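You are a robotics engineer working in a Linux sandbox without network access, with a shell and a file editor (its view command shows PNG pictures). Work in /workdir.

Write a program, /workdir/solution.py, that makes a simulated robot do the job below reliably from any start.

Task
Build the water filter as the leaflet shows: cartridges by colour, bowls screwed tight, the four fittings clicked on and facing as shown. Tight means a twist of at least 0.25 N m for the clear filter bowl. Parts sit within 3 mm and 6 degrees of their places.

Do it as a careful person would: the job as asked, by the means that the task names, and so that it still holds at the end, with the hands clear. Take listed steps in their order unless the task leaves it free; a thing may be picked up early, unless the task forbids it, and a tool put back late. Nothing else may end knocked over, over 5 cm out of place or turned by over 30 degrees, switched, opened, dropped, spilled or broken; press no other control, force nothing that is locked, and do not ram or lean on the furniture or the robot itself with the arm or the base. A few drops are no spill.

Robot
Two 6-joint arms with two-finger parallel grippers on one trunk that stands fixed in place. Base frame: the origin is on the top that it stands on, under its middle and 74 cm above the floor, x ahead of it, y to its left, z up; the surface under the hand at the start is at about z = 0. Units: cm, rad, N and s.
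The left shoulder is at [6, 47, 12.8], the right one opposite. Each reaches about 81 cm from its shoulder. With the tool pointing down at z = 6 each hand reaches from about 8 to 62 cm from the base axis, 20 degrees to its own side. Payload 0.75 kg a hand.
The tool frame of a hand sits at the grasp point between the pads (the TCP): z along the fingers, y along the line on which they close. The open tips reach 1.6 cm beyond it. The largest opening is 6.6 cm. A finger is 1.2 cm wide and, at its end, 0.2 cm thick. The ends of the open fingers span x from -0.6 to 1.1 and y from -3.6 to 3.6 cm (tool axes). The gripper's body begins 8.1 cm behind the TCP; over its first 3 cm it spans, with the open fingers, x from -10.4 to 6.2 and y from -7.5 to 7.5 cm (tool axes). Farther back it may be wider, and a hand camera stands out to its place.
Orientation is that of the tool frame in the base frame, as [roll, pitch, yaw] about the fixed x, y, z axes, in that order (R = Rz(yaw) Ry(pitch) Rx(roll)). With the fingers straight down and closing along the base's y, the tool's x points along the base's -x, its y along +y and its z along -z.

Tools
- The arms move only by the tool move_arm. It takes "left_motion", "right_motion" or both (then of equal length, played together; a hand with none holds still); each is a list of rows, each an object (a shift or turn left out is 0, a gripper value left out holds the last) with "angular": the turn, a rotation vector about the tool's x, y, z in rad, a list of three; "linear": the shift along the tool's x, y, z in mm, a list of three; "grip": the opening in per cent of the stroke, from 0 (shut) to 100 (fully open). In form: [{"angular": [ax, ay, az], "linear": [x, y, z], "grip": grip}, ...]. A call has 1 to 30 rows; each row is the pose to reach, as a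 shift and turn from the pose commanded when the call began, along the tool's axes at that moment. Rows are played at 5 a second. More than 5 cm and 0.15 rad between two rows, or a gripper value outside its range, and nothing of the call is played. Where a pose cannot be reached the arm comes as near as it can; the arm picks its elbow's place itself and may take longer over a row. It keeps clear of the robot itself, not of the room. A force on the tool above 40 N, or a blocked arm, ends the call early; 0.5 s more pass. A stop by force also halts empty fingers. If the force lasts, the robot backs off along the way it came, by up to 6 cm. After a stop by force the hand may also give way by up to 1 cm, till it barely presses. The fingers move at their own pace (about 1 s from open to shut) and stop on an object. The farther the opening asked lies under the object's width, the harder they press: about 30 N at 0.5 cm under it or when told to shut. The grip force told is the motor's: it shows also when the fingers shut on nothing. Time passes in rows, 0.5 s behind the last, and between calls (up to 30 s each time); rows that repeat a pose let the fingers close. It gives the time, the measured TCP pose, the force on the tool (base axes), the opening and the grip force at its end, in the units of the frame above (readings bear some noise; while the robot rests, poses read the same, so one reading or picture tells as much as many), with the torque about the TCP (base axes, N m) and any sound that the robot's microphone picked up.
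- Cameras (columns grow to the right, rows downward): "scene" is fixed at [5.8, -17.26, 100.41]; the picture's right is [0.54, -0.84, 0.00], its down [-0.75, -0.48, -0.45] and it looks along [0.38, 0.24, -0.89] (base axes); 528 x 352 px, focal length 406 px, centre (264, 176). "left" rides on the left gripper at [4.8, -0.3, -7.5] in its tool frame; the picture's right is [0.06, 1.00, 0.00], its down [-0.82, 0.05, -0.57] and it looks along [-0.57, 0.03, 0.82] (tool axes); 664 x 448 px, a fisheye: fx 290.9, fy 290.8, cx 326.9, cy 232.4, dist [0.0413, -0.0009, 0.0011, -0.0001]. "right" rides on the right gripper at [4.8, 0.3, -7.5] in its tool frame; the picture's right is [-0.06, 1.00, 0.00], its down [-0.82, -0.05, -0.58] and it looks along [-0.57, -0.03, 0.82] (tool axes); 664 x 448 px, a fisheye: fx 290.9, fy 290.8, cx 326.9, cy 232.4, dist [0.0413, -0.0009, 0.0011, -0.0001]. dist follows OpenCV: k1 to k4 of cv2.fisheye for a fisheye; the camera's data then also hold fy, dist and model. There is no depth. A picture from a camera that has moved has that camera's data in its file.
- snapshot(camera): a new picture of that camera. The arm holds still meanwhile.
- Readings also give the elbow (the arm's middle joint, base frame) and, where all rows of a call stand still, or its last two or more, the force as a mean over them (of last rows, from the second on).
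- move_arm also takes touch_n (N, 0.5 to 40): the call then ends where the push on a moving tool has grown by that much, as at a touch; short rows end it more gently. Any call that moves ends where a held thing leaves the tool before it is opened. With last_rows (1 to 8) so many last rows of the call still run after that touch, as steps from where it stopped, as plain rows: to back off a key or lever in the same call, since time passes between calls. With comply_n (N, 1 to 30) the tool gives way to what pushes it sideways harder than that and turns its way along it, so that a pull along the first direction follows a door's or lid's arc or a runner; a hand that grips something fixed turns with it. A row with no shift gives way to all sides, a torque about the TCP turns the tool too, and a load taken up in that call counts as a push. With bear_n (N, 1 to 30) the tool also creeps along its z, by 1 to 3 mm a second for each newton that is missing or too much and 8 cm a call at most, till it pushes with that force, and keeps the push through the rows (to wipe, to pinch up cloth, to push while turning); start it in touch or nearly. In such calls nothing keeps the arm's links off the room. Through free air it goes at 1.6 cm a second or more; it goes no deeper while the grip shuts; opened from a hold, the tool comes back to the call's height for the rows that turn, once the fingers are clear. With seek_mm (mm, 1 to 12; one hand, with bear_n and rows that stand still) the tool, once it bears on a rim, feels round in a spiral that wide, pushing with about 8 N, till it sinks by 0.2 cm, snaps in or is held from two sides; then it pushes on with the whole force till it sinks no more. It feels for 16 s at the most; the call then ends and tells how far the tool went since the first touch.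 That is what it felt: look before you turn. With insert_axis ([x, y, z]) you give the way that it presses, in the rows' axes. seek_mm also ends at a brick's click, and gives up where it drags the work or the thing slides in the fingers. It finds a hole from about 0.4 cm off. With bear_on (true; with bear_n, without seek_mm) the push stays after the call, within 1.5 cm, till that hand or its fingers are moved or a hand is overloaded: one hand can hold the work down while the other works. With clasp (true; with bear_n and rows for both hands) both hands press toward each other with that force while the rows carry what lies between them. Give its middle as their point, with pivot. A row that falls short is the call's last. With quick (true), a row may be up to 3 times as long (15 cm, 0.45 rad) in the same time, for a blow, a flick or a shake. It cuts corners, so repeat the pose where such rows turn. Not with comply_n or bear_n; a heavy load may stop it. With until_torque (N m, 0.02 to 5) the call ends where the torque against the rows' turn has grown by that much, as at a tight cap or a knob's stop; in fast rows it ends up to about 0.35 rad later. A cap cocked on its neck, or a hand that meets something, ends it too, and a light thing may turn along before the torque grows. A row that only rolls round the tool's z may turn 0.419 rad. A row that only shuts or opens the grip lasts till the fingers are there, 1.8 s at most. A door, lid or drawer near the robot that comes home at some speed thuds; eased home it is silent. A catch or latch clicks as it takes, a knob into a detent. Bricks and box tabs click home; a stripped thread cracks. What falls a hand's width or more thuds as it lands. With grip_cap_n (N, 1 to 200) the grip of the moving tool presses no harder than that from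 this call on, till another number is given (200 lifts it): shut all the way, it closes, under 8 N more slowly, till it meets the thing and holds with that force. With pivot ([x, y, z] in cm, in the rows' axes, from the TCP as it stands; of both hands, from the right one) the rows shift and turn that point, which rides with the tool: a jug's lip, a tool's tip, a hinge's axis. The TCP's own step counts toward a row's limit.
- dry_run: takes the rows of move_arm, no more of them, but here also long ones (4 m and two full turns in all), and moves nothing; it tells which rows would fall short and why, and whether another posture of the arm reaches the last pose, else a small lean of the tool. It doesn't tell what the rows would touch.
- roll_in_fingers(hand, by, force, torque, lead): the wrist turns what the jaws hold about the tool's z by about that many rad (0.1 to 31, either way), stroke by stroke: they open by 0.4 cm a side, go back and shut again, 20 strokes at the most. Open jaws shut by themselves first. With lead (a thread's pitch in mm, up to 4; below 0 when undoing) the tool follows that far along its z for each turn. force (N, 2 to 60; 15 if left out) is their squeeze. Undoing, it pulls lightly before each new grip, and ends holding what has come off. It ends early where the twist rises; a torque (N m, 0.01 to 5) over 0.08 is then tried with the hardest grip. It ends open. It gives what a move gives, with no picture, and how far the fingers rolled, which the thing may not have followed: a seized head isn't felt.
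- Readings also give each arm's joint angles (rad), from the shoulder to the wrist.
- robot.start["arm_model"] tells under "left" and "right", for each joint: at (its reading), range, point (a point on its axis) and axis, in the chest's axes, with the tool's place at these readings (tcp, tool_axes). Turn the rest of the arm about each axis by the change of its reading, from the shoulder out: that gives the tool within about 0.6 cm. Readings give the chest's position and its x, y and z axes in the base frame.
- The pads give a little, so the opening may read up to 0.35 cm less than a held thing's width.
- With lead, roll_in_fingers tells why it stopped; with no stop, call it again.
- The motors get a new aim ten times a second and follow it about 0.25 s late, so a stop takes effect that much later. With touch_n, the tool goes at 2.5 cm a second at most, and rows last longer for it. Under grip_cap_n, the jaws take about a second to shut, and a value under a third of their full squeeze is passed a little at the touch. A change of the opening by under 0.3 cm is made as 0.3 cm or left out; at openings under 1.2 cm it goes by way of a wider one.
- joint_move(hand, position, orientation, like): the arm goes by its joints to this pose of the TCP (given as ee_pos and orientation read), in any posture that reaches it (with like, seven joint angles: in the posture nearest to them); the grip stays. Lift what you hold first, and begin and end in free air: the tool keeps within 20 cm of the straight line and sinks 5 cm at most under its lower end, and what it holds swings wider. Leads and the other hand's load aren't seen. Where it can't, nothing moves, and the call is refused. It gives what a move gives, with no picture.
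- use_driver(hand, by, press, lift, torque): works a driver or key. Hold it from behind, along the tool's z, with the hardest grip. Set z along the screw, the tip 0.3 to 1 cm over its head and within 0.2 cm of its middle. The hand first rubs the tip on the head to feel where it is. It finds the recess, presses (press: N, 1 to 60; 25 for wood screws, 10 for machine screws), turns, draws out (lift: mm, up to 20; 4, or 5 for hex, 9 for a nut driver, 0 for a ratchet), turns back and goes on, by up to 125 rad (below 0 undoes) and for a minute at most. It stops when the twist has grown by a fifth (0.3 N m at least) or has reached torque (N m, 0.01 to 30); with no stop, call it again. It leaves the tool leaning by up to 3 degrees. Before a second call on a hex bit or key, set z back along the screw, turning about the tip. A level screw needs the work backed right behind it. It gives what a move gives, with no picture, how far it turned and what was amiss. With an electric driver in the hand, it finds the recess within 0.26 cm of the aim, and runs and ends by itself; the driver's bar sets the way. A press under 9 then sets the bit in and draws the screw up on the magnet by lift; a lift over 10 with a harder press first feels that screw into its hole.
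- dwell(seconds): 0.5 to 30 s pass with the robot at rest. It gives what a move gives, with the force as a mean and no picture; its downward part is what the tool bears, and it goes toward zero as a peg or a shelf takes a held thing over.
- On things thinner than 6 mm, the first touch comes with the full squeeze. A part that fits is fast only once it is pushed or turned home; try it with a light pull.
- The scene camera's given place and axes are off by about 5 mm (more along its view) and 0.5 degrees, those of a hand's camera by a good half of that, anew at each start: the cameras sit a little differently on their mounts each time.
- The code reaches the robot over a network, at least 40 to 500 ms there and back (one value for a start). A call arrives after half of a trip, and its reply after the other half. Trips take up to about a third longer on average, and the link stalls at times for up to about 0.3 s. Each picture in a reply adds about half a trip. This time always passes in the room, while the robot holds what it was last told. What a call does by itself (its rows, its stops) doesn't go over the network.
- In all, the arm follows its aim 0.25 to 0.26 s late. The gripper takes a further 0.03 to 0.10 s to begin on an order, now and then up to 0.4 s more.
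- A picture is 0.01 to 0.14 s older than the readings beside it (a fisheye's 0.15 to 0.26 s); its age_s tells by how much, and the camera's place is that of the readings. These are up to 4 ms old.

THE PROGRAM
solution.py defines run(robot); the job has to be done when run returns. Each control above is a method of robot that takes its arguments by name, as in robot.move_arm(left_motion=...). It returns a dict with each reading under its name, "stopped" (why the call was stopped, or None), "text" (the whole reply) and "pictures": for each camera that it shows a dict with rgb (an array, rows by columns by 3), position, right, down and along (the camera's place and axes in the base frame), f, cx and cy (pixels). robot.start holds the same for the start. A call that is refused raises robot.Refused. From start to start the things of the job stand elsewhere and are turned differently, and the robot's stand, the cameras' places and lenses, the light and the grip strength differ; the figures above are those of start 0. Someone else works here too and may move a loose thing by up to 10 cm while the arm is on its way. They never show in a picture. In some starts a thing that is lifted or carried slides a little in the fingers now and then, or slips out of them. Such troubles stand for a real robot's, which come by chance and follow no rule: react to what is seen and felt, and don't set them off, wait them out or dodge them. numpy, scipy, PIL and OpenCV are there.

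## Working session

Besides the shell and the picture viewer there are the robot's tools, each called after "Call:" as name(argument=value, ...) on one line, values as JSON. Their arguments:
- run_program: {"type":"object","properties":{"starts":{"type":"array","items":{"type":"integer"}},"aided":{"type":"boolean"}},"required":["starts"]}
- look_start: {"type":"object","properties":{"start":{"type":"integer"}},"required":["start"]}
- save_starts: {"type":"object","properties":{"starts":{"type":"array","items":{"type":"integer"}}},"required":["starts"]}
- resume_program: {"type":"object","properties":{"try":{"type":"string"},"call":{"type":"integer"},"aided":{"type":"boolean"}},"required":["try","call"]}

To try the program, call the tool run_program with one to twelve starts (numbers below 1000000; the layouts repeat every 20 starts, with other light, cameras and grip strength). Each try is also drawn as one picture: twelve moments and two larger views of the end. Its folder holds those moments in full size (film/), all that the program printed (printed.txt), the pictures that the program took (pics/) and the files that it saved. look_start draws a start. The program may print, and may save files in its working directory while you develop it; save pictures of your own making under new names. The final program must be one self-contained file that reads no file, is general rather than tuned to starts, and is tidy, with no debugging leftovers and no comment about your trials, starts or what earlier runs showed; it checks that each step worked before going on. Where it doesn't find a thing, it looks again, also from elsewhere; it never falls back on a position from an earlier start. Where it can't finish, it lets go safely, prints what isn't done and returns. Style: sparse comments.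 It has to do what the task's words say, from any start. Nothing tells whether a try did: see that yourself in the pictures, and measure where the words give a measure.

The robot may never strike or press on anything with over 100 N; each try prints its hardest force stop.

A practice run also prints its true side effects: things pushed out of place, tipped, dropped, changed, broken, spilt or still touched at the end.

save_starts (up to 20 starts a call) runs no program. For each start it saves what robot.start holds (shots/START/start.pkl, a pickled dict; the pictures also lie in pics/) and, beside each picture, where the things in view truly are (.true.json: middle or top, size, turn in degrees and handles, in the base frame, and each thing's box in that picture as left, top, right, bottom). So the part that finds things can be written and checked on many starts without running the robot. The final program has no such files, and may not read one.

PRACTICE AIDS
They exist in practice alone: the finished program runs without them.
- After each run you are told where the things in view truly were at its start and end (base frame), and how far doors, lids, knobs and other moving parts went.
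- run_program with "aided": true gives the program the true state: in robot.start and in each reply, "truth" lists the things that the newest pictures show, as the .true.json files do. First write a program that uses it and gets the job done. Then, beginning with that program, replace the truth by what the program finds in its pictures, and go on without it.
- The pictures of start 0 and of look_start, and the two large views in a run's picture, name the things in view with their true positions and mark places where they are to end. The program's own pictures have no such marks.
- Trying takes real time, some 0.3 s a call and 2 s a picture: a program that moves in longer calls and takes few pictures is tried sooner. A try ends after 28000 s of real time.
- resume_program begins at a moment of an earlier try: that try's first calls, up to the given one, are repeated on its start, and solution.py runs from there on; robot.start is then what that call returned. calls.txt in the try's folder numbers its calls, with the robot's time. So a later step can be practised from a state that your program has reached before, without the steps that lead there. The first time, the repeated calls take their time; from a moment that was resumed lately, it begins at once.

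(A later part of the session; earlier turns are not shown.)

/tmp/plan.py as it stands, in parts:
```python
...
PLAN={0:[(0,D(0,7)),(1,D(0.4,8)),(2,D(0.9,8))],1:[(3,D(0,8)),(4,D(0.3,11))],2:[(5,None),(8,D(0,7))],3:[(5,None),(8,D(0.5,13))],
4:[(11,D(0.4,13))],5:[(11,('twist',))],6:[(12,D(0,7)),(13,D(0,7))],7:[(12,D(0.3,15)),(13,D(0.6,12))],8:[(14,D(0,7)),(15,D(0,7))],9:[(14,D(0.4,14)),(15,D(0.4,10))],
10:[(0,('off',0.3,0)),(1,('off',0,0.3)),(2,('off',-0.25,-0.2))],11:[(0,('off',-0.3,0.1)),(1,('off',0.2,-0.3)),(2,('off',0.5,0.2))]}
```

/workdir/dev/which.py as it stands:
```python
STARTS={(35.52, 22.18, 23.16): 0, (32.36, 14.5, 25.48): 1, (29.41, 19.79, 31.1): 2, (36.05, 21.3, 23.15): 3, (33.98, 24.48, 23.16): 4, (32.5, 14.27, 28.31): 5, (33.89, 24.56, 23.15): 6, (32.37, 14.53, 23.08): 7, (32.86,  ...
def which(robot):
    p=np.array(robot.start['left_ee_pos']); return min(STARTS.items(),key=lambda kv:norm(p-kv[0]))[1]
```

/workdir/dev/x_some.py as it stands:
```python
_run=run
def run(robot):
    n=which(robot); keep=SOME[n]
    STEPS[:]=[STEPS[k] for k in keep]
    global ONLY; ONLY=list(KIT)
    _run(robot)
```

Call:
run_program(starts=[0,1,2,3,4,5,6,7,8,9,10,11], aided=true)

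```text
start 0: the program ran to its end; ended at 1111 s after 527 calls; force stops 0; side effects: none; picture: runs/030_start0/film.png
truly, at the start (base frame, cm): water filter base middle [40.4, -2.5, 3.3], turned -89.0 degrees; red seal ring middle [26.7, 30.7, 2.0], turned -89.0 degrees; yellow filter cartridge middle [43.3, 23.6, 4.9], turned -89.0 degrees; blue end plug middle [35.2, 30.9, 2.3], turned -89.0 degrees; red seal ring middle [26.8, 23.2, 2.0], turned -89.0 degrees; black filter cartridge middle [43.2, 31.1, 4.9], turned -89.0 degrees; blue end plug middle [35.3, 23.4, 2.3], turned -89.0 degrees; red seal ring middle [27.0, 15.7, 2.0], turned -89.0 degrees; green filter cartridge middle [43.5, 16.1, 4.9], turned -89.0 degrees; blue end plug middle [35.5, 15.9, 2.3], turned -89.0 degrees; clear filter bowl middle [43.8, -22.4, 5.8], turned -89.0 degrees; clear filter bowl middle [44.1, -32.4, 5.8], turned -89.0 degrees; clear filter bowl middle [35.1, -36.1, 5.8], turned -89.0 degrees; grey inlet elbow middle [27.2, 6.0, 2.6], turned -89.0 degrees; filter gauge middle [27.4, -3.8, 3.7], turned -89.0 degrees; red filter lever middle [27.7, -12.3, 2.5], turned -89.0 degrees
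truly, at the end (base frame, cm): water filter base middle [40.4, -2.5, 3.3], turned -89.0 degrees; red seal ring middle [41.8, 7.4, 4.9], turned -92.0 degrees; yellow filter cartridge middle [43.3, 23.6, 4.9], turned -89.0 degrees; blue end plug middle [35.2, 30.9, 2.3], turned -89.0 degrees; red seal ring middle [33.0, 12.4, 2.6], turned -117.0 degrees; black filter cartridge middle [43.2, 31.1, 4.9], turned -89.0 degrees; blue end plug middle [35.4, 23.4, 2.3], turned -89.0 degrees; red seal ring middle [43.1, -11.0, 3.8], turned -156.0 degrees; green filter cartridge middle [43.5, 16.1, 4.9], turned -89.0 degrees; blue end plug middle [35.6, 16.0, 2.3], turned -89.0 degrees; clear filter bowl middle [43.8, -22.4, 5.8], turned -89.0 degrees; clear filter bowl middle [44.1, -32.4, 5.8], turned -89.0 degrees; clear filter bowl middle [35.1, -36.1, 5.8], turned -89.0 degrees; grey inlet elbow middle [27.2, 6.0, 2.6], turned -89.0 degrees; filter gauge middle [27.4, -3.8, 3.7], turned -89.0 degrees; red filter lever middle [27.7, -12.3, 2.5], turned -89.0 degrees
Trying again: test drop of seal ring.
Trying again: the seal ring would not line up.
Trying again: the seal ring would not line up.
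Trying again: test drop of seal ring.
Trying again: the seal ring is not where it was.
Trying again: the seal ring is not where it was.
Trying again: the seal ring is not where it was.
Trying again: the seal ring is not where it was.
Trying again: the seal ring is not where it was.
Trying again: the seal ring is not where it was.
Trying again: the seal ring is not where it was.
Trying again: the seal ring is not where it was.
Trying again: the seal ring is not where it was.
Trying again: the seal ring is not where it was.
Trying again: the seal ring is not where it was.
SKIP 341 seal ring socket 2 the seal ring could not be fitted
Trying again: test drop of seal ring.
Trying again: the fingers missed the seal ring.
Trying again: the fingers missed the seal ring.
Trying again: the seal ring is not where it was.
Trying again: the fingers missed the seal ring.
Trying again: the fingers missed the seal ring.
Trying again: the fingers missed the seal ring.
Trying again: the fingers missed the seal ring.
Trying again: the fingers missed the seal ring.
Trying again: the fingers missed the seal ring.
Trying again: the fingers missed the seal ring.
Trying again: the seal ring is not where it was.
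SKIP 521 seal ring socket 1 the seal ring could not be fitted
calls 527 pics 141 real 1623

start 1: the program ran to its end; ended at 309 s after 159 calls; force stops 0; side effects: none; picture: runs/030_start1/film.png
truly, at the start (base frame, cm): water filter base middle [34.7, -2.5, 3.3], turned -93.0 degrees; red seal ring middle [23.5, 31.6, 2.0], turned -93.0 degrees; yellow filter cartridge middle [39.6, 23.3, 4.9], turned -93.0 degrees; blue end plug middle [32.0, 31.2, 2.3], turned -93.0 degrees; red seal ring middle [23.1, 24.2, 2.0], turned -93.0 degrees; black filter cartridge middle [40.0, 30.8, 4.9], turned -93.0 degrees; blue end plug middle [31.6, 23.7, 2.3], turned -93.0 degrees; red seal ring middle [22.7, 16.7, 2.0], turned -93.0 degrees; green filter cartridge middle [39.2, 15.8, 4.9], turned -93.0 degrees; blue end plug middle [31.2, 16.2, 2.3], turned -93.0 degrees; clear filter bowl middle [36.7, -22.6, 5.8], turned -93.0 degrees; clear filter bowl middle [36.2, -32.6, 5.8], turned -93.0 degrees; clear filter bowl middle [27.0, -35.6, 5.8], turned -93.0 degrees; grey inlet elbow middle [22.2, 7.0, 2.6], turned -93.0 degrees; filter gauge middle [21.7, -2.8, 3.7], turned -93.0 degrees; red filter lever middle [21.4, -11.3, 2.5], turned -93.0 degrees
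truly, at the end (base frame, cm): water filter base middle [34.7, -2.5, 3.3], turned -93.0 degrees; red seal ring middle [23.5, 31.6, 2.0], turned -93.0 degrees; yellow filter cartridge middle [40.1, 22.7, 4.9], turned -86.0 degrees; blue end plug middle [32.0, 31.2, 2.3], turned -93.0 degrees; red seal ring middle [23.1, 24.2, 2.0], turned -93.0 degrees; black filter cartridge middle [37.1, -2.6, 7.5], turned 18.0 degrees; blue end plug middle [31.6, 23.7, 2.3], turned -93.0 degrees; red seal ring middle [22.7, 16.7, 2.0], turned -93.0 degrees; green filter cartridge middle [36.7, -11.1, 7.5], turned -144.0 degrees; blue end plug middle [31.2, 16.2, 2.3], turned -93.0 degrees; clear filter bowl middle [36.7, -22.6, 5.8], turned -93.0 degrees; clear filter bowl middle [36.2, -32.6, 5.8], turned -93.0 degrees; clear filter bowl middle [27.0, -35.6, 5.8], turned -93.0 degrees; grey inlet elbow middle [22.2, 7.0, 2.6], turned -93.0 degrees; filter gauge middle [21.7, -2.8, 3.7], turned -93.0 degrees; red filter lever middle [21.4, -11.3, 2.5], turned -93.0 degrees
Trying again: test drop of green cartridge.
Trying again: test drop of black cartridge.
calls 159 pics 48 real 457

start 2: the program ran to its end; ended at 251 s after 127 calls; force stops 0; side effects: none; picture: runs/030_start2/film.png
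truly, at the start (base frame, cm): water filter base middle [39.8, -0.6, 3.3], turned -88.0 degrees; red seal ring middle [25.8, 32.6, 2.0], turned -88.0 degrees; yellow filter cartridge middle [42.5, 25.5, 4.9], turned -88.0 degrees; blue end plug middle [34.3, 32.8, 2.3], turned -88.0 degrees; red seal ring middle [26.0, 25.1, 2.0], turned -88.0 degrees; black filter cartridge middle [42.3, 33.0, 4.9], turned -88.0 degrees; blue end plug middle [34.5, 25.3, 2.3], turned -88.0 degrees; red seal ring middle [26.3, 17.6, 2.0], turned -88.0 degrees; green filter cartridge middle [42.7, 18.0, 4.9], turned -88.0 degrees; blue end plug middle [34.7, 17.8, 2.3], turned -88.0 degrees; clear filter bowl middle [43.3, -20.5, 5.8], turned -88.0 degrees; clear filter bowl middle [43.6, -30.5, 5.8], turned -88.0 degrees; clear filter bowl middle [34.7, -34.2, 5.8], turned -88.0 degrees; grey inlet elbow middle [26.5, 7.9, 2.6], turned -88.0 degrees; filter gauge middle [26.8, -1.9, 3.7], turned -88.0 degrees; red filter lever middle [27.1, -10.4, 2.5], turned -88.0 degrees
truly, at the end (base frame, cm): water filter base middle [39.8, -0.6, 3.3], turned -88.0 degrees; red seal ring middle [25.8, 32.6, 2.0], turned -88.0 degrees; yellow filter cartridge middle [41.9, 8.1, 7.5], turned -93.0 degrees; blue end plug middle [34.3, 32.8, 2.3], turned -88.0 degrees; red seal ring middle [26.0, 25.1, 2.0], turned -88.0 degrees; black filter cartridge middle [42.3, 33.0, 4.9], turned -88.0 degrees; blue end plug middle [34.5, 25.3, 2.3], turned -88.0 degrees; red seal ring middle [26.3, 17.6, 2.0], turned -88.0 degrees; green filter cartridge middle [42.7, 18.0, 4.9], turned -88.0 degrees; blue end plug middle [41.9, 8.1, 11.6], turned -97.0 degrees; clear filter bowl middle [43.3, -20.5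, 5.8], turned -88.0 degrees; clear filter bowl middle [43.6, -30.5, 5.8], turned -88.0 degrees; clear filter bowl middle [34.7, -34.2, 5.8], turned -88.0 degrees; grey inlet elbow middle [26.5, 7.9, 2.6], turned -88.0 degrees; filter gauge middle [26.8, -1.9, 3.7], turned -88.0 degrees; red filter lever middle [27.1, -10.4, 2.5], turned -88.0 degrees
Trying again: test drop of end plug.
calls 127 pics 44 real 351

start 3: the program ran to its end; ended at 259 s after 127 calls; force stops 0; side effects: none; picture: runs/030_start3/film.png
truly, at the start (base frame, cm): water filter base middle [34.3, -3.6, 3.3], turned -90.0 degrees; red seal ring middle [21.4, 30.0, 2.0], turned -90.0 degrees; yellow filter cartridge middle [37.8, 22.4, 4.9], turned -90.0 degrees; blue end plug middle [29.9, 29.9, 2.3], turned -90.0 degrees; red seal ring middle [21.3, 22.5, 2.0], turned -90.0 degrees; black filter cartridge middle [37.9, 29.9, 4.9], turned -90.0 degrees; blue end plug middle [29.8, 22.4, 2.3], turned -90.0 degrees; red seal ring middle [21.3, 15.0, 2.0], turned -90.0 degrees; green filter cartridge middle [37.8, 14.9, 4.9], turned -90.0 degrees; blue end plug middle [29.8, 14.9, 2.3], turned -90.0 degrees; clear filter bowl middle [37.3, -23.6, 5.8], turned -90.0 degrees; clear filter bowl middle [37.3, -33.6, 5.8], turned -90.0 degrees; clear filter bowl middle [28.3, -37.1, 5.8], turned -90.0 degrees; grey inlet elbow middle [21.3, 5.3, 2.6], turned -90.0 degrees; filter gauge middle [21.3, -4.5, 3.7], turned -90.0 degrees; red filter lever middle [21.4, -13.0, 2.5], turned -90.0 degrees
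truly, at the end (base frame, cm): water filter base middle [34.3, -3.6, 3.3], turned -90.0 degrees; red seal ring middle [21.4, 30.0, 2.0], turned -90.0 degrees; yellow filter cartridge middle [36.7, 5.1, 7.5], turned -99.0 degrees; blue end plug middle [29.9, 29.9, 2.3], turned -90.0 degrees; red seal ring middle [21.3, 22.5, 2.0], turned -90.0 degrees; black filter cartridge middle [37.9, 29.9, 4.9], turned -90.0 degrees; blue end plug middle [29.8, 22.4, 2.3], turned -90.0 degrees; red seal ring middle [21.3, 15.0, 2.0], turned -90.0 degrees; green filter cartridge middle [37.8, 14.9, 4.9], turned -90.0 degrees; blue end plug middle [36.7, 5.2, 11.6], turned -111.0 degrees; clear filter bowl middle [37.3, -23.6, 5.8], turned -90.0 degrees; clear filter bowl middle [37.3, -33.6, 5.8], turned -90.0 degrees; clear filter bowl middle [28.3, -37.1, 5.8], turned -90.0 degrees; grey inlet elbow middle [21.3, 5.3, 2.6], turned -90.0 degrees; filter gauge middle [21.3, -4.5, 3.7], turned -90.0 degrees; red filter lever middle [21.4, -13.0, 2.5], turned -90.0 degrees
Trying again: test drop of end plug.
calls 127 pics 44 real 367

start 4: the program ran to its end; ended at 658 s after 290 calls; force stops 1, the hardest at 41 N; side effects: none; picture: runs/030_start4/film.png
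truly, at the start (base frame, cm): water filter base middle [39.9, 0.3, 3.3], turned -92.0 degrees; red seal ring middle [28.1, 34.2, 2.0], turned -92.0 degrees; yellow filter cartridge middle [44.3, 26.1, 4.9], turned -92.0 degrees; blue end plug middle [36.6, 33.9, 2.3], turned -92.0 degrees; red seal ring middle [27.8, 26.7, 2.0], turned -92.0 degrees; black filter cartridge middle [44.6, 33.6, 4.9], turned -92.0 degrees; blue end plug middle [36.3, 26.4, 2.3], turned -92.0 degrees; red seal ring middle [27.5, 19.2, 2.0], turned -92.0 degrees; green filter cartridge middle [44.0, 18.6, 4.9], turned -92.0 degrees; blue end plug middle [36.0, 18.9, 2.3], turned -92.0 degrees; clear filter bowl middle [42.2, -19.8, 5.8], turned -92.0 degrees; clear filter bowl middle [41.9, -29.8, 5.8], turned -92.0 degrees; clear filter bowl middle [32.7, -33.0, 5.8], turned -92.0 degrees; grey inlet elbow middle [27.2, 9.5, 2.6], turned -92.0 degrees; filter gauge middle [26.9, -0.3, 3.7], turned -92.0 degrees; red filter lever middle [26.7, -8.8, 2.5], turned -92.0 degrees
truly, at the end (base frame, cm): water filter base middle [39.9, 0.3, 3.3], turned -92.0 degrees; red seal ring middle [28.1, 34.2, 2.0], turned -92.0 degrees; yellow filter cartridge middle [44.3, 26.1, 4.9], turned -92.0 degrees; blue end plug middle [36.6, 33.9, 2.3], turned -92.0 degrees; red seal ring middle [27.8, 26.7, 2.0], turned -92.0 degrees; black filter cartridge middle [44.6, 33.6, 4.9], turned -92.0 degrees; blue end plug middle [36.3, 26.4, 2.3], turned -92.0 degrees; red seal ring middle [27.5, 19.2, 2.0], turned -92.0 degrees; green filter cartridge middle [44.0, 18.7, 4.9], turned -92.0 degrees; blue end plug middle [36.0, 18.9, 2.3], turned -92.0 degrees; clear filter bowl middle [34.1, -24.7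, 3.8], turned 110.0 degrees; clear filter bowl middle [41.9, -29.9, 5.8], turned -92.0 degrees; clear filter bowl middle [32.8, -33.4, 5.8], turned -91.0 degrees; grey inlet elbow middle [27.2, 9.5, 2.6], turned -92.0 degrees; filter gauge middle [26.9, -0.3, 3.7], turned -92.0 degrees; red filter lever middle [26.7, -8.8, 2.5], turned -92.0 degrees
Trying again: test drop of bowl.
Trying again: the bowl is not where it was.
Trying again: the right arm cannot reach [ 32. -24.  21.].
Trying again: the right arm cannot reach [ 33. -24.  22.].
Trying again: the right arm cannot reach [ 32. -24.  21.].
Trying again: the right arm cannot reach [ 32. -24.  21.].
Trying again: the right arm cannot reach [ 32. -24.  21.].
Trying again: no hand can take the bowl to its place.
Trying again: no hand can take the bowl to its place.
Trying again: no hand can take the bowl to its place.
Trying again: no hand can take the bowl to its place.
SKIP 287 bowl socket 3 the bowl could not be fitted
calls 290 pics 80 real 1030

start 5: the program ran to its end; ended at 350 s after 170 calls; force stops 0; side effects: none; picture: runs/030_start5/film.png
truly, at the start (base frame, cm): water filter base middle [35.9, -3.4, 3.3], turned -89.0 degrees; red seal ring middle [22.0, 29.7, 2.0], turned -89.0 degrees; yellow filter cartridge middle [38.7, 22.6, 4.9], turned -89.0 degrees; blue end plug middle [30.5, 29.9, 2.3], turned -89.0 degrees; red seal ring middle [22.2, 22.2, 2.0], turned -89.0 degrees; black filter cartridge middle [38.5, 30.1, 4.9], turned -89.0 degrees; blue end plug middle [30.7, 22.4, 2.3], turned -89.0 degrees; red seal ring middle [22.4, 14.7, 2.0], turned -89.0 degrees; green filter cartridge middle [38.9, 15.1, 4.9], turned -89.0 degrees; blue end plug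 middle [30.9, 14.9, 2.3], turned -89.0 degrees; clear filter bowl middle [39.4, -23.4, 5.8], turned -89.0 degrees; clear filter bowl middle [39.6, -33.4, 5.8], turned -89.0 degrees; clear filter bowl middle [30.7, -37.1, 5.8], turned -89.0 degrees; grey inlet elbow middle [22.7, 5.0, 2.6], turned -89.0 degrees; filter gauge middle [22.9, -4.8, 3.7], turned -89.0 degrees; red filter lever middle [23.2, -13.3, 2.5], turned -89.0 degrees
truly, at the end (base frame, cm): water filter base middle [35.9, -3.4, 3.3], turned -89.0 degrees; red seal ring middle [22.0, 29.7, 2.0], turned -89.0 degrees; yellow filter cartridge middle [38.7, 22.6, 4.9], turned -89.0 degrees; blue end plug middle [30.5, 29.9, 2.3], turned -89.0 degrees; red seal ring middle [22.2, 22.2, 2.0], turned -89.0 degrees; black filter cartridge middle [38.5, 30.1, 4.9], turned -89.0 degrees; blue end plug middle [30.7, 22.4, 2.3], turned -89.0 degrees; red seal ring middle [22.4, 14.7, 2.0], turned -89.0 degrees; green filter cartridge middle [38.9, 15.1, 4.9], turned -89.0 degrees; blue end plug middle [30.9, 14.9, 2.3], turned -89.0 degrees; clear filter bowl middle [38.5, -12.0, 8.8], turned 97.0 degrees; clear filter bowl middle [39.6, -33.4, 5.8], turned -89.0 degrees; clear filter bowl middle [30.7, -37.1, 5.8], turned -89.0 degrees; grey inlet elbow middle [22.7, 5.0, 2.6], turned -89.0 degrees; filter gauge middle [22.9, -4.8, 3.7], turned -89.0 degrees; red filter lever middle [23.2, -13.3, 2.5], turned -89.0 degrees
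Trying again: the bowl is not where it was.
calls 170 pics 53 real 683

start 6: the program ran to its end; ended at 389 s after 172 calls; force stops 0; side effects: none; picture: runs/030_start6/film.png
truly, at the start (base frame, cm): water filter base middle [39.8, -0.4, 3.3], turned -91.0 degrees; red seal ring middle [27.7, 33.5, 2.0], turned -91.0 degrees; yellow filter cartridge middle [44.0, 25.6, 4.9], turned -91.0 degrees; blue end plug middle [36.2, 33.3, 2.3], turned -91.0 degrees; red seal ring middle [27.5, 26.0, 2.0], turned -91.0 degrees; black filter cartridge middle [44.2, 33.1, 4.9], turned -91.0 degrees; blue end plug middle [36.0, 25.8, 2.3], turned -91.0 degrees; red seal ring middle [27.3, 18.5, 2.0], turned -91.0 degrees; green filter cartridge middle [43.8, 18.1, 4.9], turned -91.0 degrees; blue end plug middle [35.8, 18.3, 2.3], turned -91.0 degrees; clear filter bowl middle [42.3, -20.4, 5.8], turned -91.0 degrees; clear filter bowl middle [42.1, -30.4, 5.8], turned -91.0 degrees; clear filter bowl middle [33.0, -33.7, 5.8], turned -91.0 degrees; grey inlet elbow middle [27.1, 8.8, 2.6], turned -91.0 degrees; filter gauge middle [26.8, -1.0, 3.7], turned -91.0 degrees; red filter lever middle [26.7, -9.5, 2.5], turned -91.0 degrees
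truly, at the end (base frame, cm): water filter base middle [39.8, -0.4, 3.3], turned -91.0 degrees; red seal ring middle [27.7, 33.5, 2.0], turned -91.0 degrees; yellow filter cartridge middle [44.0, 25.6, 4.9], turned -91.0 degrees; blue end plug middle [36.2, 33.2, 2.3], turned -91.0 degrees; red seal ring middle [27.5, 26.0, 2.0], turned -91.0 degrees; black filter cartridge middle [44.2, 33.1, 4.9], turned -91.0 degrees; blue end plug middle [36.0, 25.8, 2.3], turned -91.0 degrees; red seal ring middle [27.3, 18.5, 2.0], turned -91.0 degrees; green filter cartridge middle [44.0, 18.6, 4.9], turned -98.0 degrees; blue end plug middle [35.8, 18.3, 2.3], turned -91.0 degrees; clear filter bowl middle [42.3, -20.4, 5.8], turned -91.0 degrees; clear filter bowl middle [42.1, -30.4, 5.8], turned -91.0 degrees; clear filter bowl middle [33.0, -33.7, 5.8], turned -91.0 degrees; grey inlet elbow middle [35.8, 12.2, 5.2], turned -92.0 degrees; filter gauge middle [30.7, -0.6, 2.0], turned -108.0 degrees; red filter lever middle [26.7, -9.5, 2.5], turned -91.0 degrees
Trying again: test drop of gauge.
Trying again: no hand can take the gauge to its place.
Trying again: no hand can take the gauge to its place.
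Trying again: no hand can take the gauge to its place.
Trying again: no hand can take the gauge to its place.
Trying again: no hand can take the gauge to its place.
Trying again: no hand can take the gauge to its place.
Trying again: no hand can take the gauge to its place.
Trying again: no hand can take the gauge to its place.
Trying again: no hand can take the gauge to its place.
Trying again: no hand can take the gauge to its place.
Trying again: no hand can take the gauge to its place.
SKIP 105 gauge its pin the gauge could not be fitted
Trying again: test drop of inlet elbow.
calls 172 pics 60 real 438

start 7: the program ran to its end; ended at 527 s after 237 calls; force stops 0; side effects: none; picture: runs/030_start7/film.png
truly, at the start (base frame, cm): water filter base middle [34.7, -3.4, 3.3], turned -88.0 degrees; red seal ring middle [20.8, 29.7, 2.0], turned -88.0 degrees; yellow filter cartridge middle [37.5, 22.7, 4.9], turned -88.0 degrees; blue end plug middle [29.3, 29.9, 2.3], turned -88.0 degrees; red seal ring middle [21.0, 22.2, 2.0], turned -88.0 degrees; black filter cartridge middle [37.3, 30.2, 4.9], turned -88.0 degrees; blue end plug middle [29.5, 22.4, 2.3], turned -88.0 degrees; red seal ring middle [21.2, 14.7, 2.0], turned -88.0 degrees; green filter cartridge middle [37.7, 15.2, 4.9], turned -88.0 degrees; blue end plug middle [29.7, 14.9, 2.3], turned -88.0 degrees; clear filter bowl middle [38.3, -23.3, 5.8], turned -88.0 degrees; clear filter bowl middle [38.6, -33.3, 5.8], turned -88.0 degrees; clear filter bowl middle [29.7, -37.1, 5.8], turned -88.0 degrees; grey inlet elbow middle [21.5, 5.0, 2.6], turned -88.0 degrees; filter gauge middle [21.8, -4.8, 3.7], turned -88.0 degrees; red filter lever middle [22.1,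 -13.3, 2.5], turned -88.0 degrees
truly, at the end (base frame, cm): water filter base middle [34.7, -3.4, 3.3], turned -88.0 degrees; red seal ring middle [20.8, 29.7, 2.0], turned -88.0 degrees; yellow filter cartridge middle [37.5, 22.7, 4.9], turned -88.0 degrees; blue end plug middle [29.3, 29.9, 2.3], turned -88.0 degrees; red seal ring middle [21.0, 22.2, 2.0], turned -88.0 degrees; black filter cartridge middle [37.3, 30.1, 4.9], turned -88.0 degrees; blue end plug middle [29.5, 22.4, 2.3], turned -88.0 degrees; red seal ring middle [21.2, 14.7, 2.0], turned -88.0 degrees; green filter cartridge middle [37.7, 15.2, 4.9], turned -88.0 degrees; blue end plug middle [29.7, 14.9, 2.3], turned -88.0 degrees; clear filter bowl middle [38.3, -23.3, 5.8], turned -88.0 degrees; clear filter bowl middle [38.6, -33.3, 5.8], turned -88.0 degrees; clear filter bowl middle [29.7, -37.1, 5.8], turned -88.0 degrees; grey inlet elbow middle [30.0, 8.8, 5.2], turned -88.0 degrees; filter gauge middle [25.4, 0.0, 2.6], turned -52.0 degrees; red filter lever middle [22.1, -13.3, 2.5], turned -88.0 degrees
Trying again: test drop of gauge.
Trying again: no hand can take the gauge to its place.
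Trying again: no hand can take the gauge to its place.
Trying again: no hand can take the gauge to its place.
Trying again: no hand can take the gauge to its place.
Trying again: no hand can take the gauge to its place.
Trying again: no hand can take the gauge to its place.
Trying again: no hand can take the gauge to its place.
Trying again: no hand can take the gauge to its place.
Trying again: no hand can take the gauge to its place.
Trying again: no hand can take the gauge to its place.
Trying again: no hand can take the gauge to its place.
SKIP 127 gauge its pin the gauge could not be fitted
Trying again: test drop of inlet elbow.
calls 237 pics 80 real 682

start 8: the program ran to its end; ended at 480 s after 240 calls; force stops 0; side effects: none; picture: runs/030_start8/film.png
truly, at the start (base frame, cm): water filter base middle [35.0, -4.5, 3.3], turned -88.0 degrees; red seal ring middle [21.1, 28.6, 2.0], turned -88.0 degrees; yellow filter cartridge middle [37.8, 21.6, 4.9], turned -88.0 degrees; blue end plug middle [29.6, 28.9, 2.3], turned -88.0 degrees; red seal ring middle [21.3, 21.1, 2.0], turned -88.0 degrees; black filter cartridge middle [37.6, 29.1, 4.9], turned -88.0 degrees; blue end plug middle [29.8, 21.4, 2.3], turned -88.0 degrees; red seal ring middle [21.5, 13.6, 2.0], turned -88.0 degrees; green filter cartridge middle [38.0, 14.1, 4.9], turned -88.0 degrees; blue end plug middle [30.0, 13.9, 2.3], turned -88.0 degrees; clear filter bowl middle [38.6, -24.4, 5.8], turned -88.0 degrees; clear filter bowl middle [38.8, -34.4, 5.8], turned -88.0 degrees; clear filter bowl middle [29.9, -38.2, 5.8], turned -88.0 degrees; grey inlet elbow middle [21.8, 3.9, 2.6], turned -88.0 degrees; filter gauge middle [22.1, -5.9, 3.7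], turned -88.0 degrees; red filter lever middle [22.4, -14.4, 2.5], turned -88.0 degrees
truly, at the end (base frame, cm): water filter base middle [35.0, -4.5, 3.3], turned -88.0 degrees; red seal ring middle [21.1, 28.6, 2.0], turned -88.0 degrees; yellow filter cartridge middle [37.8, 21.6, 4.9], turned -88.0 degrees; blue end plug middle [29.6, 28.9, 2.3], turned -88.0 degrees; red seal ring middle [21.3, 21.1, 2.0], turned -88.0 degrees; black filter cartridge middle [37.6, 29.1, 4.9], turned -88.0 degrees; blue end plug middle [29.8, 21.4, 2.3], turned -88.0 degrees; red seal ring middle [21.5, 13.6, 2.0], turned -88.0 degrees; green filter cartridge middle [38.0, 14.1, 4.9], turned -88.0 degrees; blue end plug middle [30.0, 13.9, 2.3], turned -88.0 degrees; clear filter bowl middle [38.6, -24.4, 5.8], turned -88.0 degrees; clear filter bowl middle [38.8, -34.4, 5.8], turned -88.0 degrees; clear filter bowl middle [29.9, -38.2, 5.8], turned -88.0 degrees; grey inlet elbow middle [21.8, 3.9, 2.6], turned -88.0 degrees; filter gauge middle [22.1, -5.9, 3.7], turned -88.0 degrees; red filter lever middle [29.5, -9.0, 5.1], turned -88.0 degrees
Trying again: test drop of lever.
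Trying again: test drop of spout.
Trying again: the spout is not where it was.
Trying again: the spout is not where it was.
Trying again: the spout is not where it was.
Trying again: the spout is not where it was.
Trying again: the spout is not where it was.
calls 240 pics 71 real 590

start 9: the program ran to its end; ended at 707 s after 287 calls; force stops 0; side effects: none; picture: runs/030_start9/film.png
truly, at the start (base frame, cm): water filter base middle [31.4, 0.5, 3.3], turned -89.0 degrees; red seal ring middle [18.1, 33.8, 2.0], turned -89.0 degrees; yellow filter cartridge middle [34.6, 26.5, 4.9], turned -89.0 degrees; blue end plug middle [26.6, 33.9, 2.3], turned -89.0 degrees; red seal ring middle [18.1, 26.3, 2.0], turned -89.0 degrees; black filter cartridge middle [34.6, 34.0, 4.9], turned -89.0 degrees; blue end plug middle [26.6, 26.4, 2.3], turned -89.0 degrees; red seal ring middle [18.2, 18.8, 2.0], turned -89.0 degrees; green filter cartridge middle [34.7, 19.0, 4.9], turned -89.0 degrees; blue end plug middle [26.7, 18.9, 2.3], turned -89.0 degrees; clear filter bowl middle [34.6, -19.5, 5.8], turned -89.0 degrees; clear filter bowl middle [34.8, -29.5, 5.8], turned -89.0 degrees; clear filter bowl middle [25.8, -33.1, 5.8], turned -89.0 degrees; grey inlet elbow middle [18.3, 9.1, 2.6], turned -89.0 degrees; filter gauge middle [18.4, -0.7, 3.7], turned -89.0 degrees; red filter lever middle [18.6, -9.2, 2.5], turned -89.0 degrees
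truly, at the end (base frame, cm): water filter base middle [31.4, 0.5, 3.3], turned -89.0 degrees; red seal ring middle [18.1, 33.8, 2.0], turned -89.0 degrees; yellow filter cartridge middle [34.6, 26.5, 4.9], turned -89.0 degrees; blue end plug middle [26.6, 33.9, 2.3], turned -89.0 degrees; red seal ring middle [18.1, 26.3, 2.0], turned -89.0 degrees; black filter cartridge middle [34.6, 34.0, 4.9], turned -89.0 degrees; blue end plug middle [26.6, 26.4, 2.3], turned -89.0 degrees; red seal ring middle [18.2, 18.8, 2.0], turned -89.0 degrees; green filter cartridge middle [34.7, 19.0, 4.9], turned -89.0 degrees; blue end plug middle [26.7, 18.9, 2.3], turned -89.0 degrees; clear filter bowl middle [34.7, -19.5, 5.8], turned -89.0 degrees; clear filter bowl middle [34.8, -29.5, 5.8], turned -89.0 degrees; clear filter bowl middle [25.8, -33.1, 5.8], turned -89.0 degrees; grey inlet elbow middle [18.3, 9.1, 2.6], turned -89.0 degrees; filter gauge middle [18.4, -0.7, 3.7], turned -89.0 degrees; red filter lever middle [20.8, -6.8, 2.0], turned -92.0 degrees
Trying again: test drop of lever.
Trying again: the lever is not where it was.
Trying again: the lever is not where it was.
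Trying again: the lever is not where it was.
Trying again: the lever is not where it was.
Trying again: the lever is not where it was.
Trying again: the lever is not where it was.
Trying again: the lever is not where it was.
Trying again: the lever is not where it was.
Trying again: the lever is not where it was.
Trying again: the lever is not where it was.
Trying again: the lever is not where it was.
SKIP 155 lever its pin the lever could not be fitted
Trying again: test drop of spout.
Trying again: no hand can take the spout to its place.
Trying again: the spout is not where it was.
Trying again: no hand can take the spout to its place.
Trying again: no hand can take the spout to its place.
Trying again: no hand can take the spout to its place.
Trying again: no hand can take the spout to its place.
Trying again: no hand can take the spout to its place.
Trying again: no hand can take the spout to its place.
Trying again: no hand can take the spout to its place.
Trying again: no hand can take the spout to its place.
Trying again: no hand can take the spout to its place.
SKIP 284 spout its pin the spout could not be fitted
calls 287 pics 110 real 745

start 10: the program ran to its end; ended at 412 s after 217 calls; force stops 0; side effects: none; picture: runs/030_start10/film.png
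truly, at the start (base frame, cm): water filter base middle [39.5, 1.4, 3.3], turned -91.0 degrees; red seal ring middle [27.2, 35.2, 2.0], turned -91.0 degrees; yellow filter cartridge middle [43.6, 27.3, 4.9], turned -91.0 degrees; blue end plug middle [35.7, 35.0, 2.3], turned -91.0 degrees; red seal ring middle [27.1, 27.7, 2.0], turned -91.0 degrees; black filter cartridge middle [43.7, 34.8, 4.9], turned -91.0 degrees; blue end plug middle [35.6, 27.5, 2.3], turned -91.0 degrees; red seal ring middle [26.9, 20.2, 2.0], turned -91.0 degrees; green filter cartridge middle [43.4, 19.8, 4.9], turned -91.0 degrees; blue end plug middle [35.4, 20.0, 2.3], turned -91.0 degrees; clear filter bowl middle [42.1, -18.6, 5.8], turned -91.0 degrees; clear filter bowl middle [41.9, -28.6, 5.8], turned -91.0 degrees; clear filter bowl middle [32.8, -31.9, 5.8], turned -91.0 degrees; grey inlet elbow middle [26.7, 10.5, 2.6], turned -91.0 degrees; filter gauge middle [26.5, 0.7, 3.7], turned -91.0 degrees; red filter lever middle [26.4, -7.8, 2.5], turned -91.0 degrees
truly, at the end (base frame, cm): water filter base middle [39.5, 1.4, 3.3], turned -91.0 degrees; red seal ring middle [42.2, 10.0, 3.8], turned -92.0 degrees; yellow filter cartridge middle [43.6, 27.3, 4.9], turned -91.0 degrees; blue end plug middle [35.7, 35.0, 2.3], turned -91.0 degrees; red seal ring middle [41.9, 1.3, 3.8], turned -102.0 degrees; black filter cartridge middle [43.7, 34.8, 4.9], turned -91.0 degrees; blue end plug middle [35.6, 27.5, 2.3], turned -91.0 degrees; red seal ring middle [41.8, -7.3, 3.8], turned -118.0 degrees; green filter cartridge middle [43.4, 19.8, 4.9], turned -91.0 degrees; blue end plug middle [35.4, 20.0, 2.3], turned -91.0 degrees; clear filter bowl middle [42.1, -18.6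, 5.8], turned -91.0 degrees; clear filter bowl middle [41.9, -28.6, 5.8], turned -91.0 degrees; clear filter bowl middle [32.8, -31.9, 5.8], turned -91.0 degrees; grey inlet elbow middle [26.7, 10.5, 2.6], turned -91.0 degrees; filter gauge middle [26.5, 0.7, 3.7], turned -91.0 degrees; red filter lever middle [26.4, -7.8, 2.5], turned -91.0 degrees
calls 217 pics 55 real 518

start 11: the program ran to its end; ended at 352 s after 169 calls; force stops 0; side effects: none; picture: runs/030_start11/film.png
truly, at the start (base frame, cm): water filter base middle [39.4, -2.5, 3.3], turned -88.0 degrees; red seal ring middle [25.5, 30.6, 2.0], turned -88.0 degrees; yellow filter cartridge middle [42.2, 23.6, 4.9], turned -88.0 degrees; blue end plug middle [34.0, 30.9, 2.3], turned -88.0 degrees; red seal ring middle [25.7, 23.1, 2.0], turned -88.0 degrees; black filter cartridge middle [42.0, 31.1, 4.9], turned -88.0 degrees; blue end plug middle [34.2, 23.4, 2.3], turned -88.0 degrees; red seal ring middle [25.9, 15.6, 2.0], turned -88.0 degrees; green filter cartridge middle [42.4, 16.1, 4.9], turned -88.0 degrees; blue end plug middle [34.4, 15.9, 2.3], turned -88.0 degrees; clear filter bowl middle [43.0, -22.4, 5.8], turned -88.0 degrees; clear filter bowl middle [43.2, -32.4, 5.8], turned -88.0 degrees; clear filter bowl middle [34.3, -36.2, 5.8], turned -88.0 degrees; grey inlet elbow middle [26.2, 5.9, 2.6], turned -88.0 degrees; filter gauge middle [26.4, -3.9, 3.7], turned -88.0 degrees; red filter lever middle [26.8, -12.4, 2.5], turned -88.0 degrees
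truly, at the end (base frame, cm): water filter base middle [39.4, -2.5, 3.3], turned -88.0 degrees; red seal ring middle [41.5, 6.1, 3.8], turned -89.0 degrees; yellow filter cartridge middle [42.2, 23.6, 4.9], turned -88.0 degrees; blue end plug middle [34.0, 30.9, 2.3], turned -88.0 degrees; red seal ring middle [41.9, -2.5, 3.8], turned -114.0 degrees; black filter cartridge middle [42.0, 31.1, 4.9], turned -88.0 degrees; blue end plug middle [34.2, 23.4, 2.3], turned -88.0 degrees; red seal ring middle [42.1, -11.0, 3.8], turned -153.0 degrees; green filter cartridge middle [42.4, 16.1, 4.9], turned -88.0 degrees; blue end plug middle [34.4, 15.9, 2.3], turned -88.0 degrees; clear filter bowl middle [43.0, -22.4, 5.8], turned -88.0 degrees; clear filter bowl middle [43.2, -32.4, 5.8], turned -88.0 degrees; clear filter bowl middle [34.3, -36.2, 5.8], turned -88.0 degrees; grey inlet elbow middle [26.2, 5.9, 2.6], turned -88.0 degrees; filter gauge middle [26.4, -3.9, 3.7], turned -88.0 degrees; red filter lever middle [26.8, -12.4, 2.5], turned -88.0 degrees
calls 169 pics 44 real 513
```

```bash
cd /workdir
for s in 0 1 2 3 4 6 7 8 9; do echo "== $s"; grep -hE "DROPPED|REFOUND|detour" runs/030_start$s/log.txt | sed -E 's/ +/ /g; s/\[ /[/g; s/detour \(.*\) ->/detour ->/' | awk '!s[$2 $3 $4 $5 $6]++' | head -7 | cut -c1-170; done; grep TWIST runs/030_start5/log.txt
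```

```text
== 0
DROPPED seal ring [26.16 15.93 7.53]t2h-0
64 REFOUND True seal ring[26.15 15.94 1.8 ]t1h-141 [26.14 15.95 2.04] truth ('red seal ring', [26.7, 16.0, 2.0], -92.0, 0)
129 REFOUND True seal ring[25.92 15.7 1.8 ]t2h-143 [25.92 15.71 2.04] truth ('red seal ring', [26.5, 15.8, 2.0], -95.0, 0)
199 REFOUND True seal ring[25.9 15.57 1.78]t4h-143 [25.9 15.58 2.02] truth ('red seal ring', [26.4, 15.6, 2.0], -100.0, 0)
DROPPED seal ring [32.55 12.85 8.47]t0h-11
259 REFOUND True seal ring[32.56 12.37 2.03]t16h105 [32.57 12.31 2.26] truth ('red seal ring', [33.0, 12.5, 2.6], -117.0, 30)
267 REFOUND True seal ring[32.56 12.39 2.06]t17h101 [32.56 12.32 2.29] truth ('red seal ring', [33.0, 12.5, 2.6], -117.0, 30)
== 1
DROPPED green cartridge [39.28 16.01 8.03]t1h-2
64 REFOUND True green cartridge[39.35 15.92 1.08]t1h-22 [39.29 15.93 4.99] truth ('green filter cartridge', [39.0, 15.8, 4.9], -93.0, 0)
DROPPED black cartridge [39.19 20.93 11.3 ]t0h-14
114 REFOUND True black cartridge[36.63 12.36 2.75]t87h-109 [37.91 16.05 2.93] truth ('black filter cartridge', [37.6, 15.9, 2.9], 160.0, 90)
== 2
DROPPED end plug [34.77 17.65 7.32]t1h1
95 REFOUND True end plug[34.66 17.71 1.16]t0h2 [34.66 17.71 2.36] truth ('blue end plug', [34.7, 17.8, 2.3], -87.0, 0)
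== 3
DROPPED end plug [33.56 9.72 13.21]t0h-5
97 REFOUND True end plug[33.53 9.77 3.7 ]t0h-0 [33.53 9.77 4.9 ] truth ('blue end plug', [33.1, 10.0, 4.8], -96.0, 0)
== 4
DROPPED bowl [41.51 -15.79 13.3 ]t1h9
60 REFOUND True bowl[40.3 -20.24 3.69]t91h49 [37.1 -23.9 3.6] truth ('clear filter bowl', [37.5, -23.5, 3.8], -25.0, 92)
60 detour -> <11.9 right g7 lean 100 side 10 hand h18 l10 goal [-2.43 -22.34 2.9 ]t90h20>
88 detour -> <7.2 right g7 lean 50 side 10 hand h28 l50 goal [-10. -27. 0.]t0h20>
98 REFOUND True bowl[37.31 -23.61 4.15]t92h17 [32.66 -25.01 3.96] truth ('clear filter bowl', [33.3, -24.5, 3.8], 101.0, 92)
98 detour -> <9.4 right g7 lean 50 side 10 hand h27 l50 goal [-10. -27. 0.]t0h20>
134 REFOUND True bowl[37.08 -22.41 3.62]t90h19 [32.48 -23.96 3.59] truth ('clear filter bowl', [33.0, -23.6, 3.8], -59.0, 92)
== 6
DROPPED gauge [27.44 -0.83 7.62]t1h-1
64 REFOUND True gauge[28.73 0.49 2.19]t91h-18 [31.3 -0.34 2.16] truth ('filter gauge', [30.7, -0.6, 2.0], -108.0, 94)
64 detour -> None
69 REFOUND True gauge[28.73 0.49 2.24]t91h-18 [31.29 -0.34 2.2 ] truth ('filter gauge', [30.7, -0.6, 2.0], -108.0, 94)
73 REFOUND True gauge[28.74 0.5 2.27]t91h-18 [31.31 -0.33 2.24] truth ('filter gauge', [30.7, -0.6, 2.0], -108.0, 94)
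77 REFOUND True gauge[28.72 0.5 2.31]t91h-18 [31.29 -0.32 2.27] truth ('filter gauge', [30.7, -0.6, 2.0], -108.0, 94)
81 REFOUND True gauge[28.73 0.5 2.31]t91h-18 [31.3 -0.32 2.27] truth ('filter gauge', [30.7, -0.6, 2.0], -108.0, 94)
== 7
DROPPED gauge [24.54 -3.01 15.43]t1h2
63 REFOUND True gauge[24.75 -2.28 1.82]t77h-172 [25.8 0.12 2.41] truth ('filter gauge', [25.4, 0.0, 2.6], -52.0, 75)
63 detour -> None
91 REFOUND True gauge[24.69 -2.33 1.91]t78h-168 [25.78 0.07 2.49] truth ('filter gauge', [25.4, 0.0, 2.6], -52.0, 75)
95 REFOUND True gauge[24.77 -2.33 1.87]t77h-166 [25.79 0.1 2.45] truth ('filter gauge', [25.4, 0.0, 2.6], -52.0, 75)
99 REFOUND True gauge[24.77 -2.31 1.81]t77h-165 [25.77 0.12 2.41] truth ('filter gauge', [25.4, 0.0, 2.6], -52.0, 75)
103 REFOUND True gauge[24.77 -2.31 1.82]t77h-164 [25.77 0.12 2.44] truth ('filter gauge', [25.4, 0.0, 2.6], -52.0, 75)
== 8
DROPPED lever [23.49 -14.94 7.16]t1h0
64 REFOUND True lever[23.63 -14.79 1.41]t10h2 [22.25 -14.99 2.74] truth ('red filter lever', [22.2, -14.5, 2.8], -88.0, 11)
DROPPED spout [26.65 -26.66 7.39]t5h0
130 REFOUND True spout[15.4 -25.07 2.26]t97h-46 [21.21 -26.19 1.79] truth None
140 REFOUND True spout[24.33 -27.75 3.91]t105h-121 [19.7 -24.48 2.15] truth None
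140 detour -> <17.0 right g13 lean 90 side -90 hand h-29 l0 goal [-4.6 -17.2 0.98]t90h150>
153 REFOUND True spout[24.38 -27.76 3.44]t104h-122 [19.81 -24.35 1.78] truth None
== 9
DROPPED lever [22.38 -7.06 14.27]t1h1
73 REFOUND True lever[21.82 -7.15 4.03]t157h-172 [20.39 -6.83 2.77] truth ('red filter lever', [20.8, -6.8, 2.0], -92.0, 39)
73 detour -> <25.6 right g6 lean 130 side 90 hand h18 l41 goal [-15.06 -8.1 0.97]t90h-162>
81 REFOUND True lever[21.79 -7.21 4.03]t157h-173 [20.36 -6.88 2.78] truth ('red filter lever', [20.8, -6.8, 2.0], -92.0, 39)
81 detour -> <25.8 right g6 lean 130 side 90 hand h18 l41 goal [-15.06 -8.1 0.97]t90h-162>
89 REFOUND True lever[21.79 -7.22 4. ]t157h-173 [20.36 -6.89 2.75] truth ('red filter lever', [20.8, -6.8, 2.0], -92.0, 39)
89 detour -> <26.2 right g6 lean 130 side 90 hand h18 l41 goal [-15.06 -8.1 0.97]t90h-162>
TWIST before 0 ('clear filter bowl', [38.5, -12.0, 8.8], 93.0, 0)
TWIST 0 0.0 [ 0.02 -0.27 -0.2 ] ('clear filter bowl', [38.5, -12.0, 8.8], 93.0, 0)
TWIST 1 0.0 [ 0.02 -0.36 -0.32] ('clear filter bowl', [38.5, -12.0, 8.8], 93.0, 0)
TWIST 2 -0.0 [ 0.13 -0.46 -0.43] ('clear filter bowl', [38.5, -12.0, 8.8], 93.0, 0)
TWIST 3 0.29 [ 0.02  0.11 -0.42] ('clear filter bowl', [38.5, -12.0, 8.8], 93.0, 0)
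TWIST 4 1.32 [-0.05 -0.17 -0.4 ] ('clear filter bowl', [38.5, -12.0, 8.8], 94.0, 0)
TWIST 5 1.78 [ 0.08 -0.37 -0.39] ('clear filter bowl', [38.5, -12.0, 8.8], 95.0, 0)
TWIST 6 2.32 [-0.39  0.21 -0.36] ('clear filter bowl', [38.5, -12.0, 8.8], 95.0, 0)
TWIST 7 2.59 [ 0.13 -0.05 -0.43] ('clear filter bowl', [38.5, -12.0, 8.8], 95.0, 0)
TWIST 8 3.18 [-0.05 -0.17 -0.37] ('clear filter bowl', [38.5, -12.0, 8.8], 96.0, 0)
TWIST 9 3.69 [-0.27  0.03 -0.4 ] ('clear filter bowl', [38.5, -12.0, 8.8], 96.0, 0)
TWIST 10 4.09 [ 0.04 -0.34 -0.43] ('clear filter bowl', [38.5, -12.0, 8.8], 97.0, 0)
TWIST 11 4.44 [ 0.    0.28 -0.39] ('clear filter bowl', [38.5, -12.0, 8.8], 97.0, 0)
```

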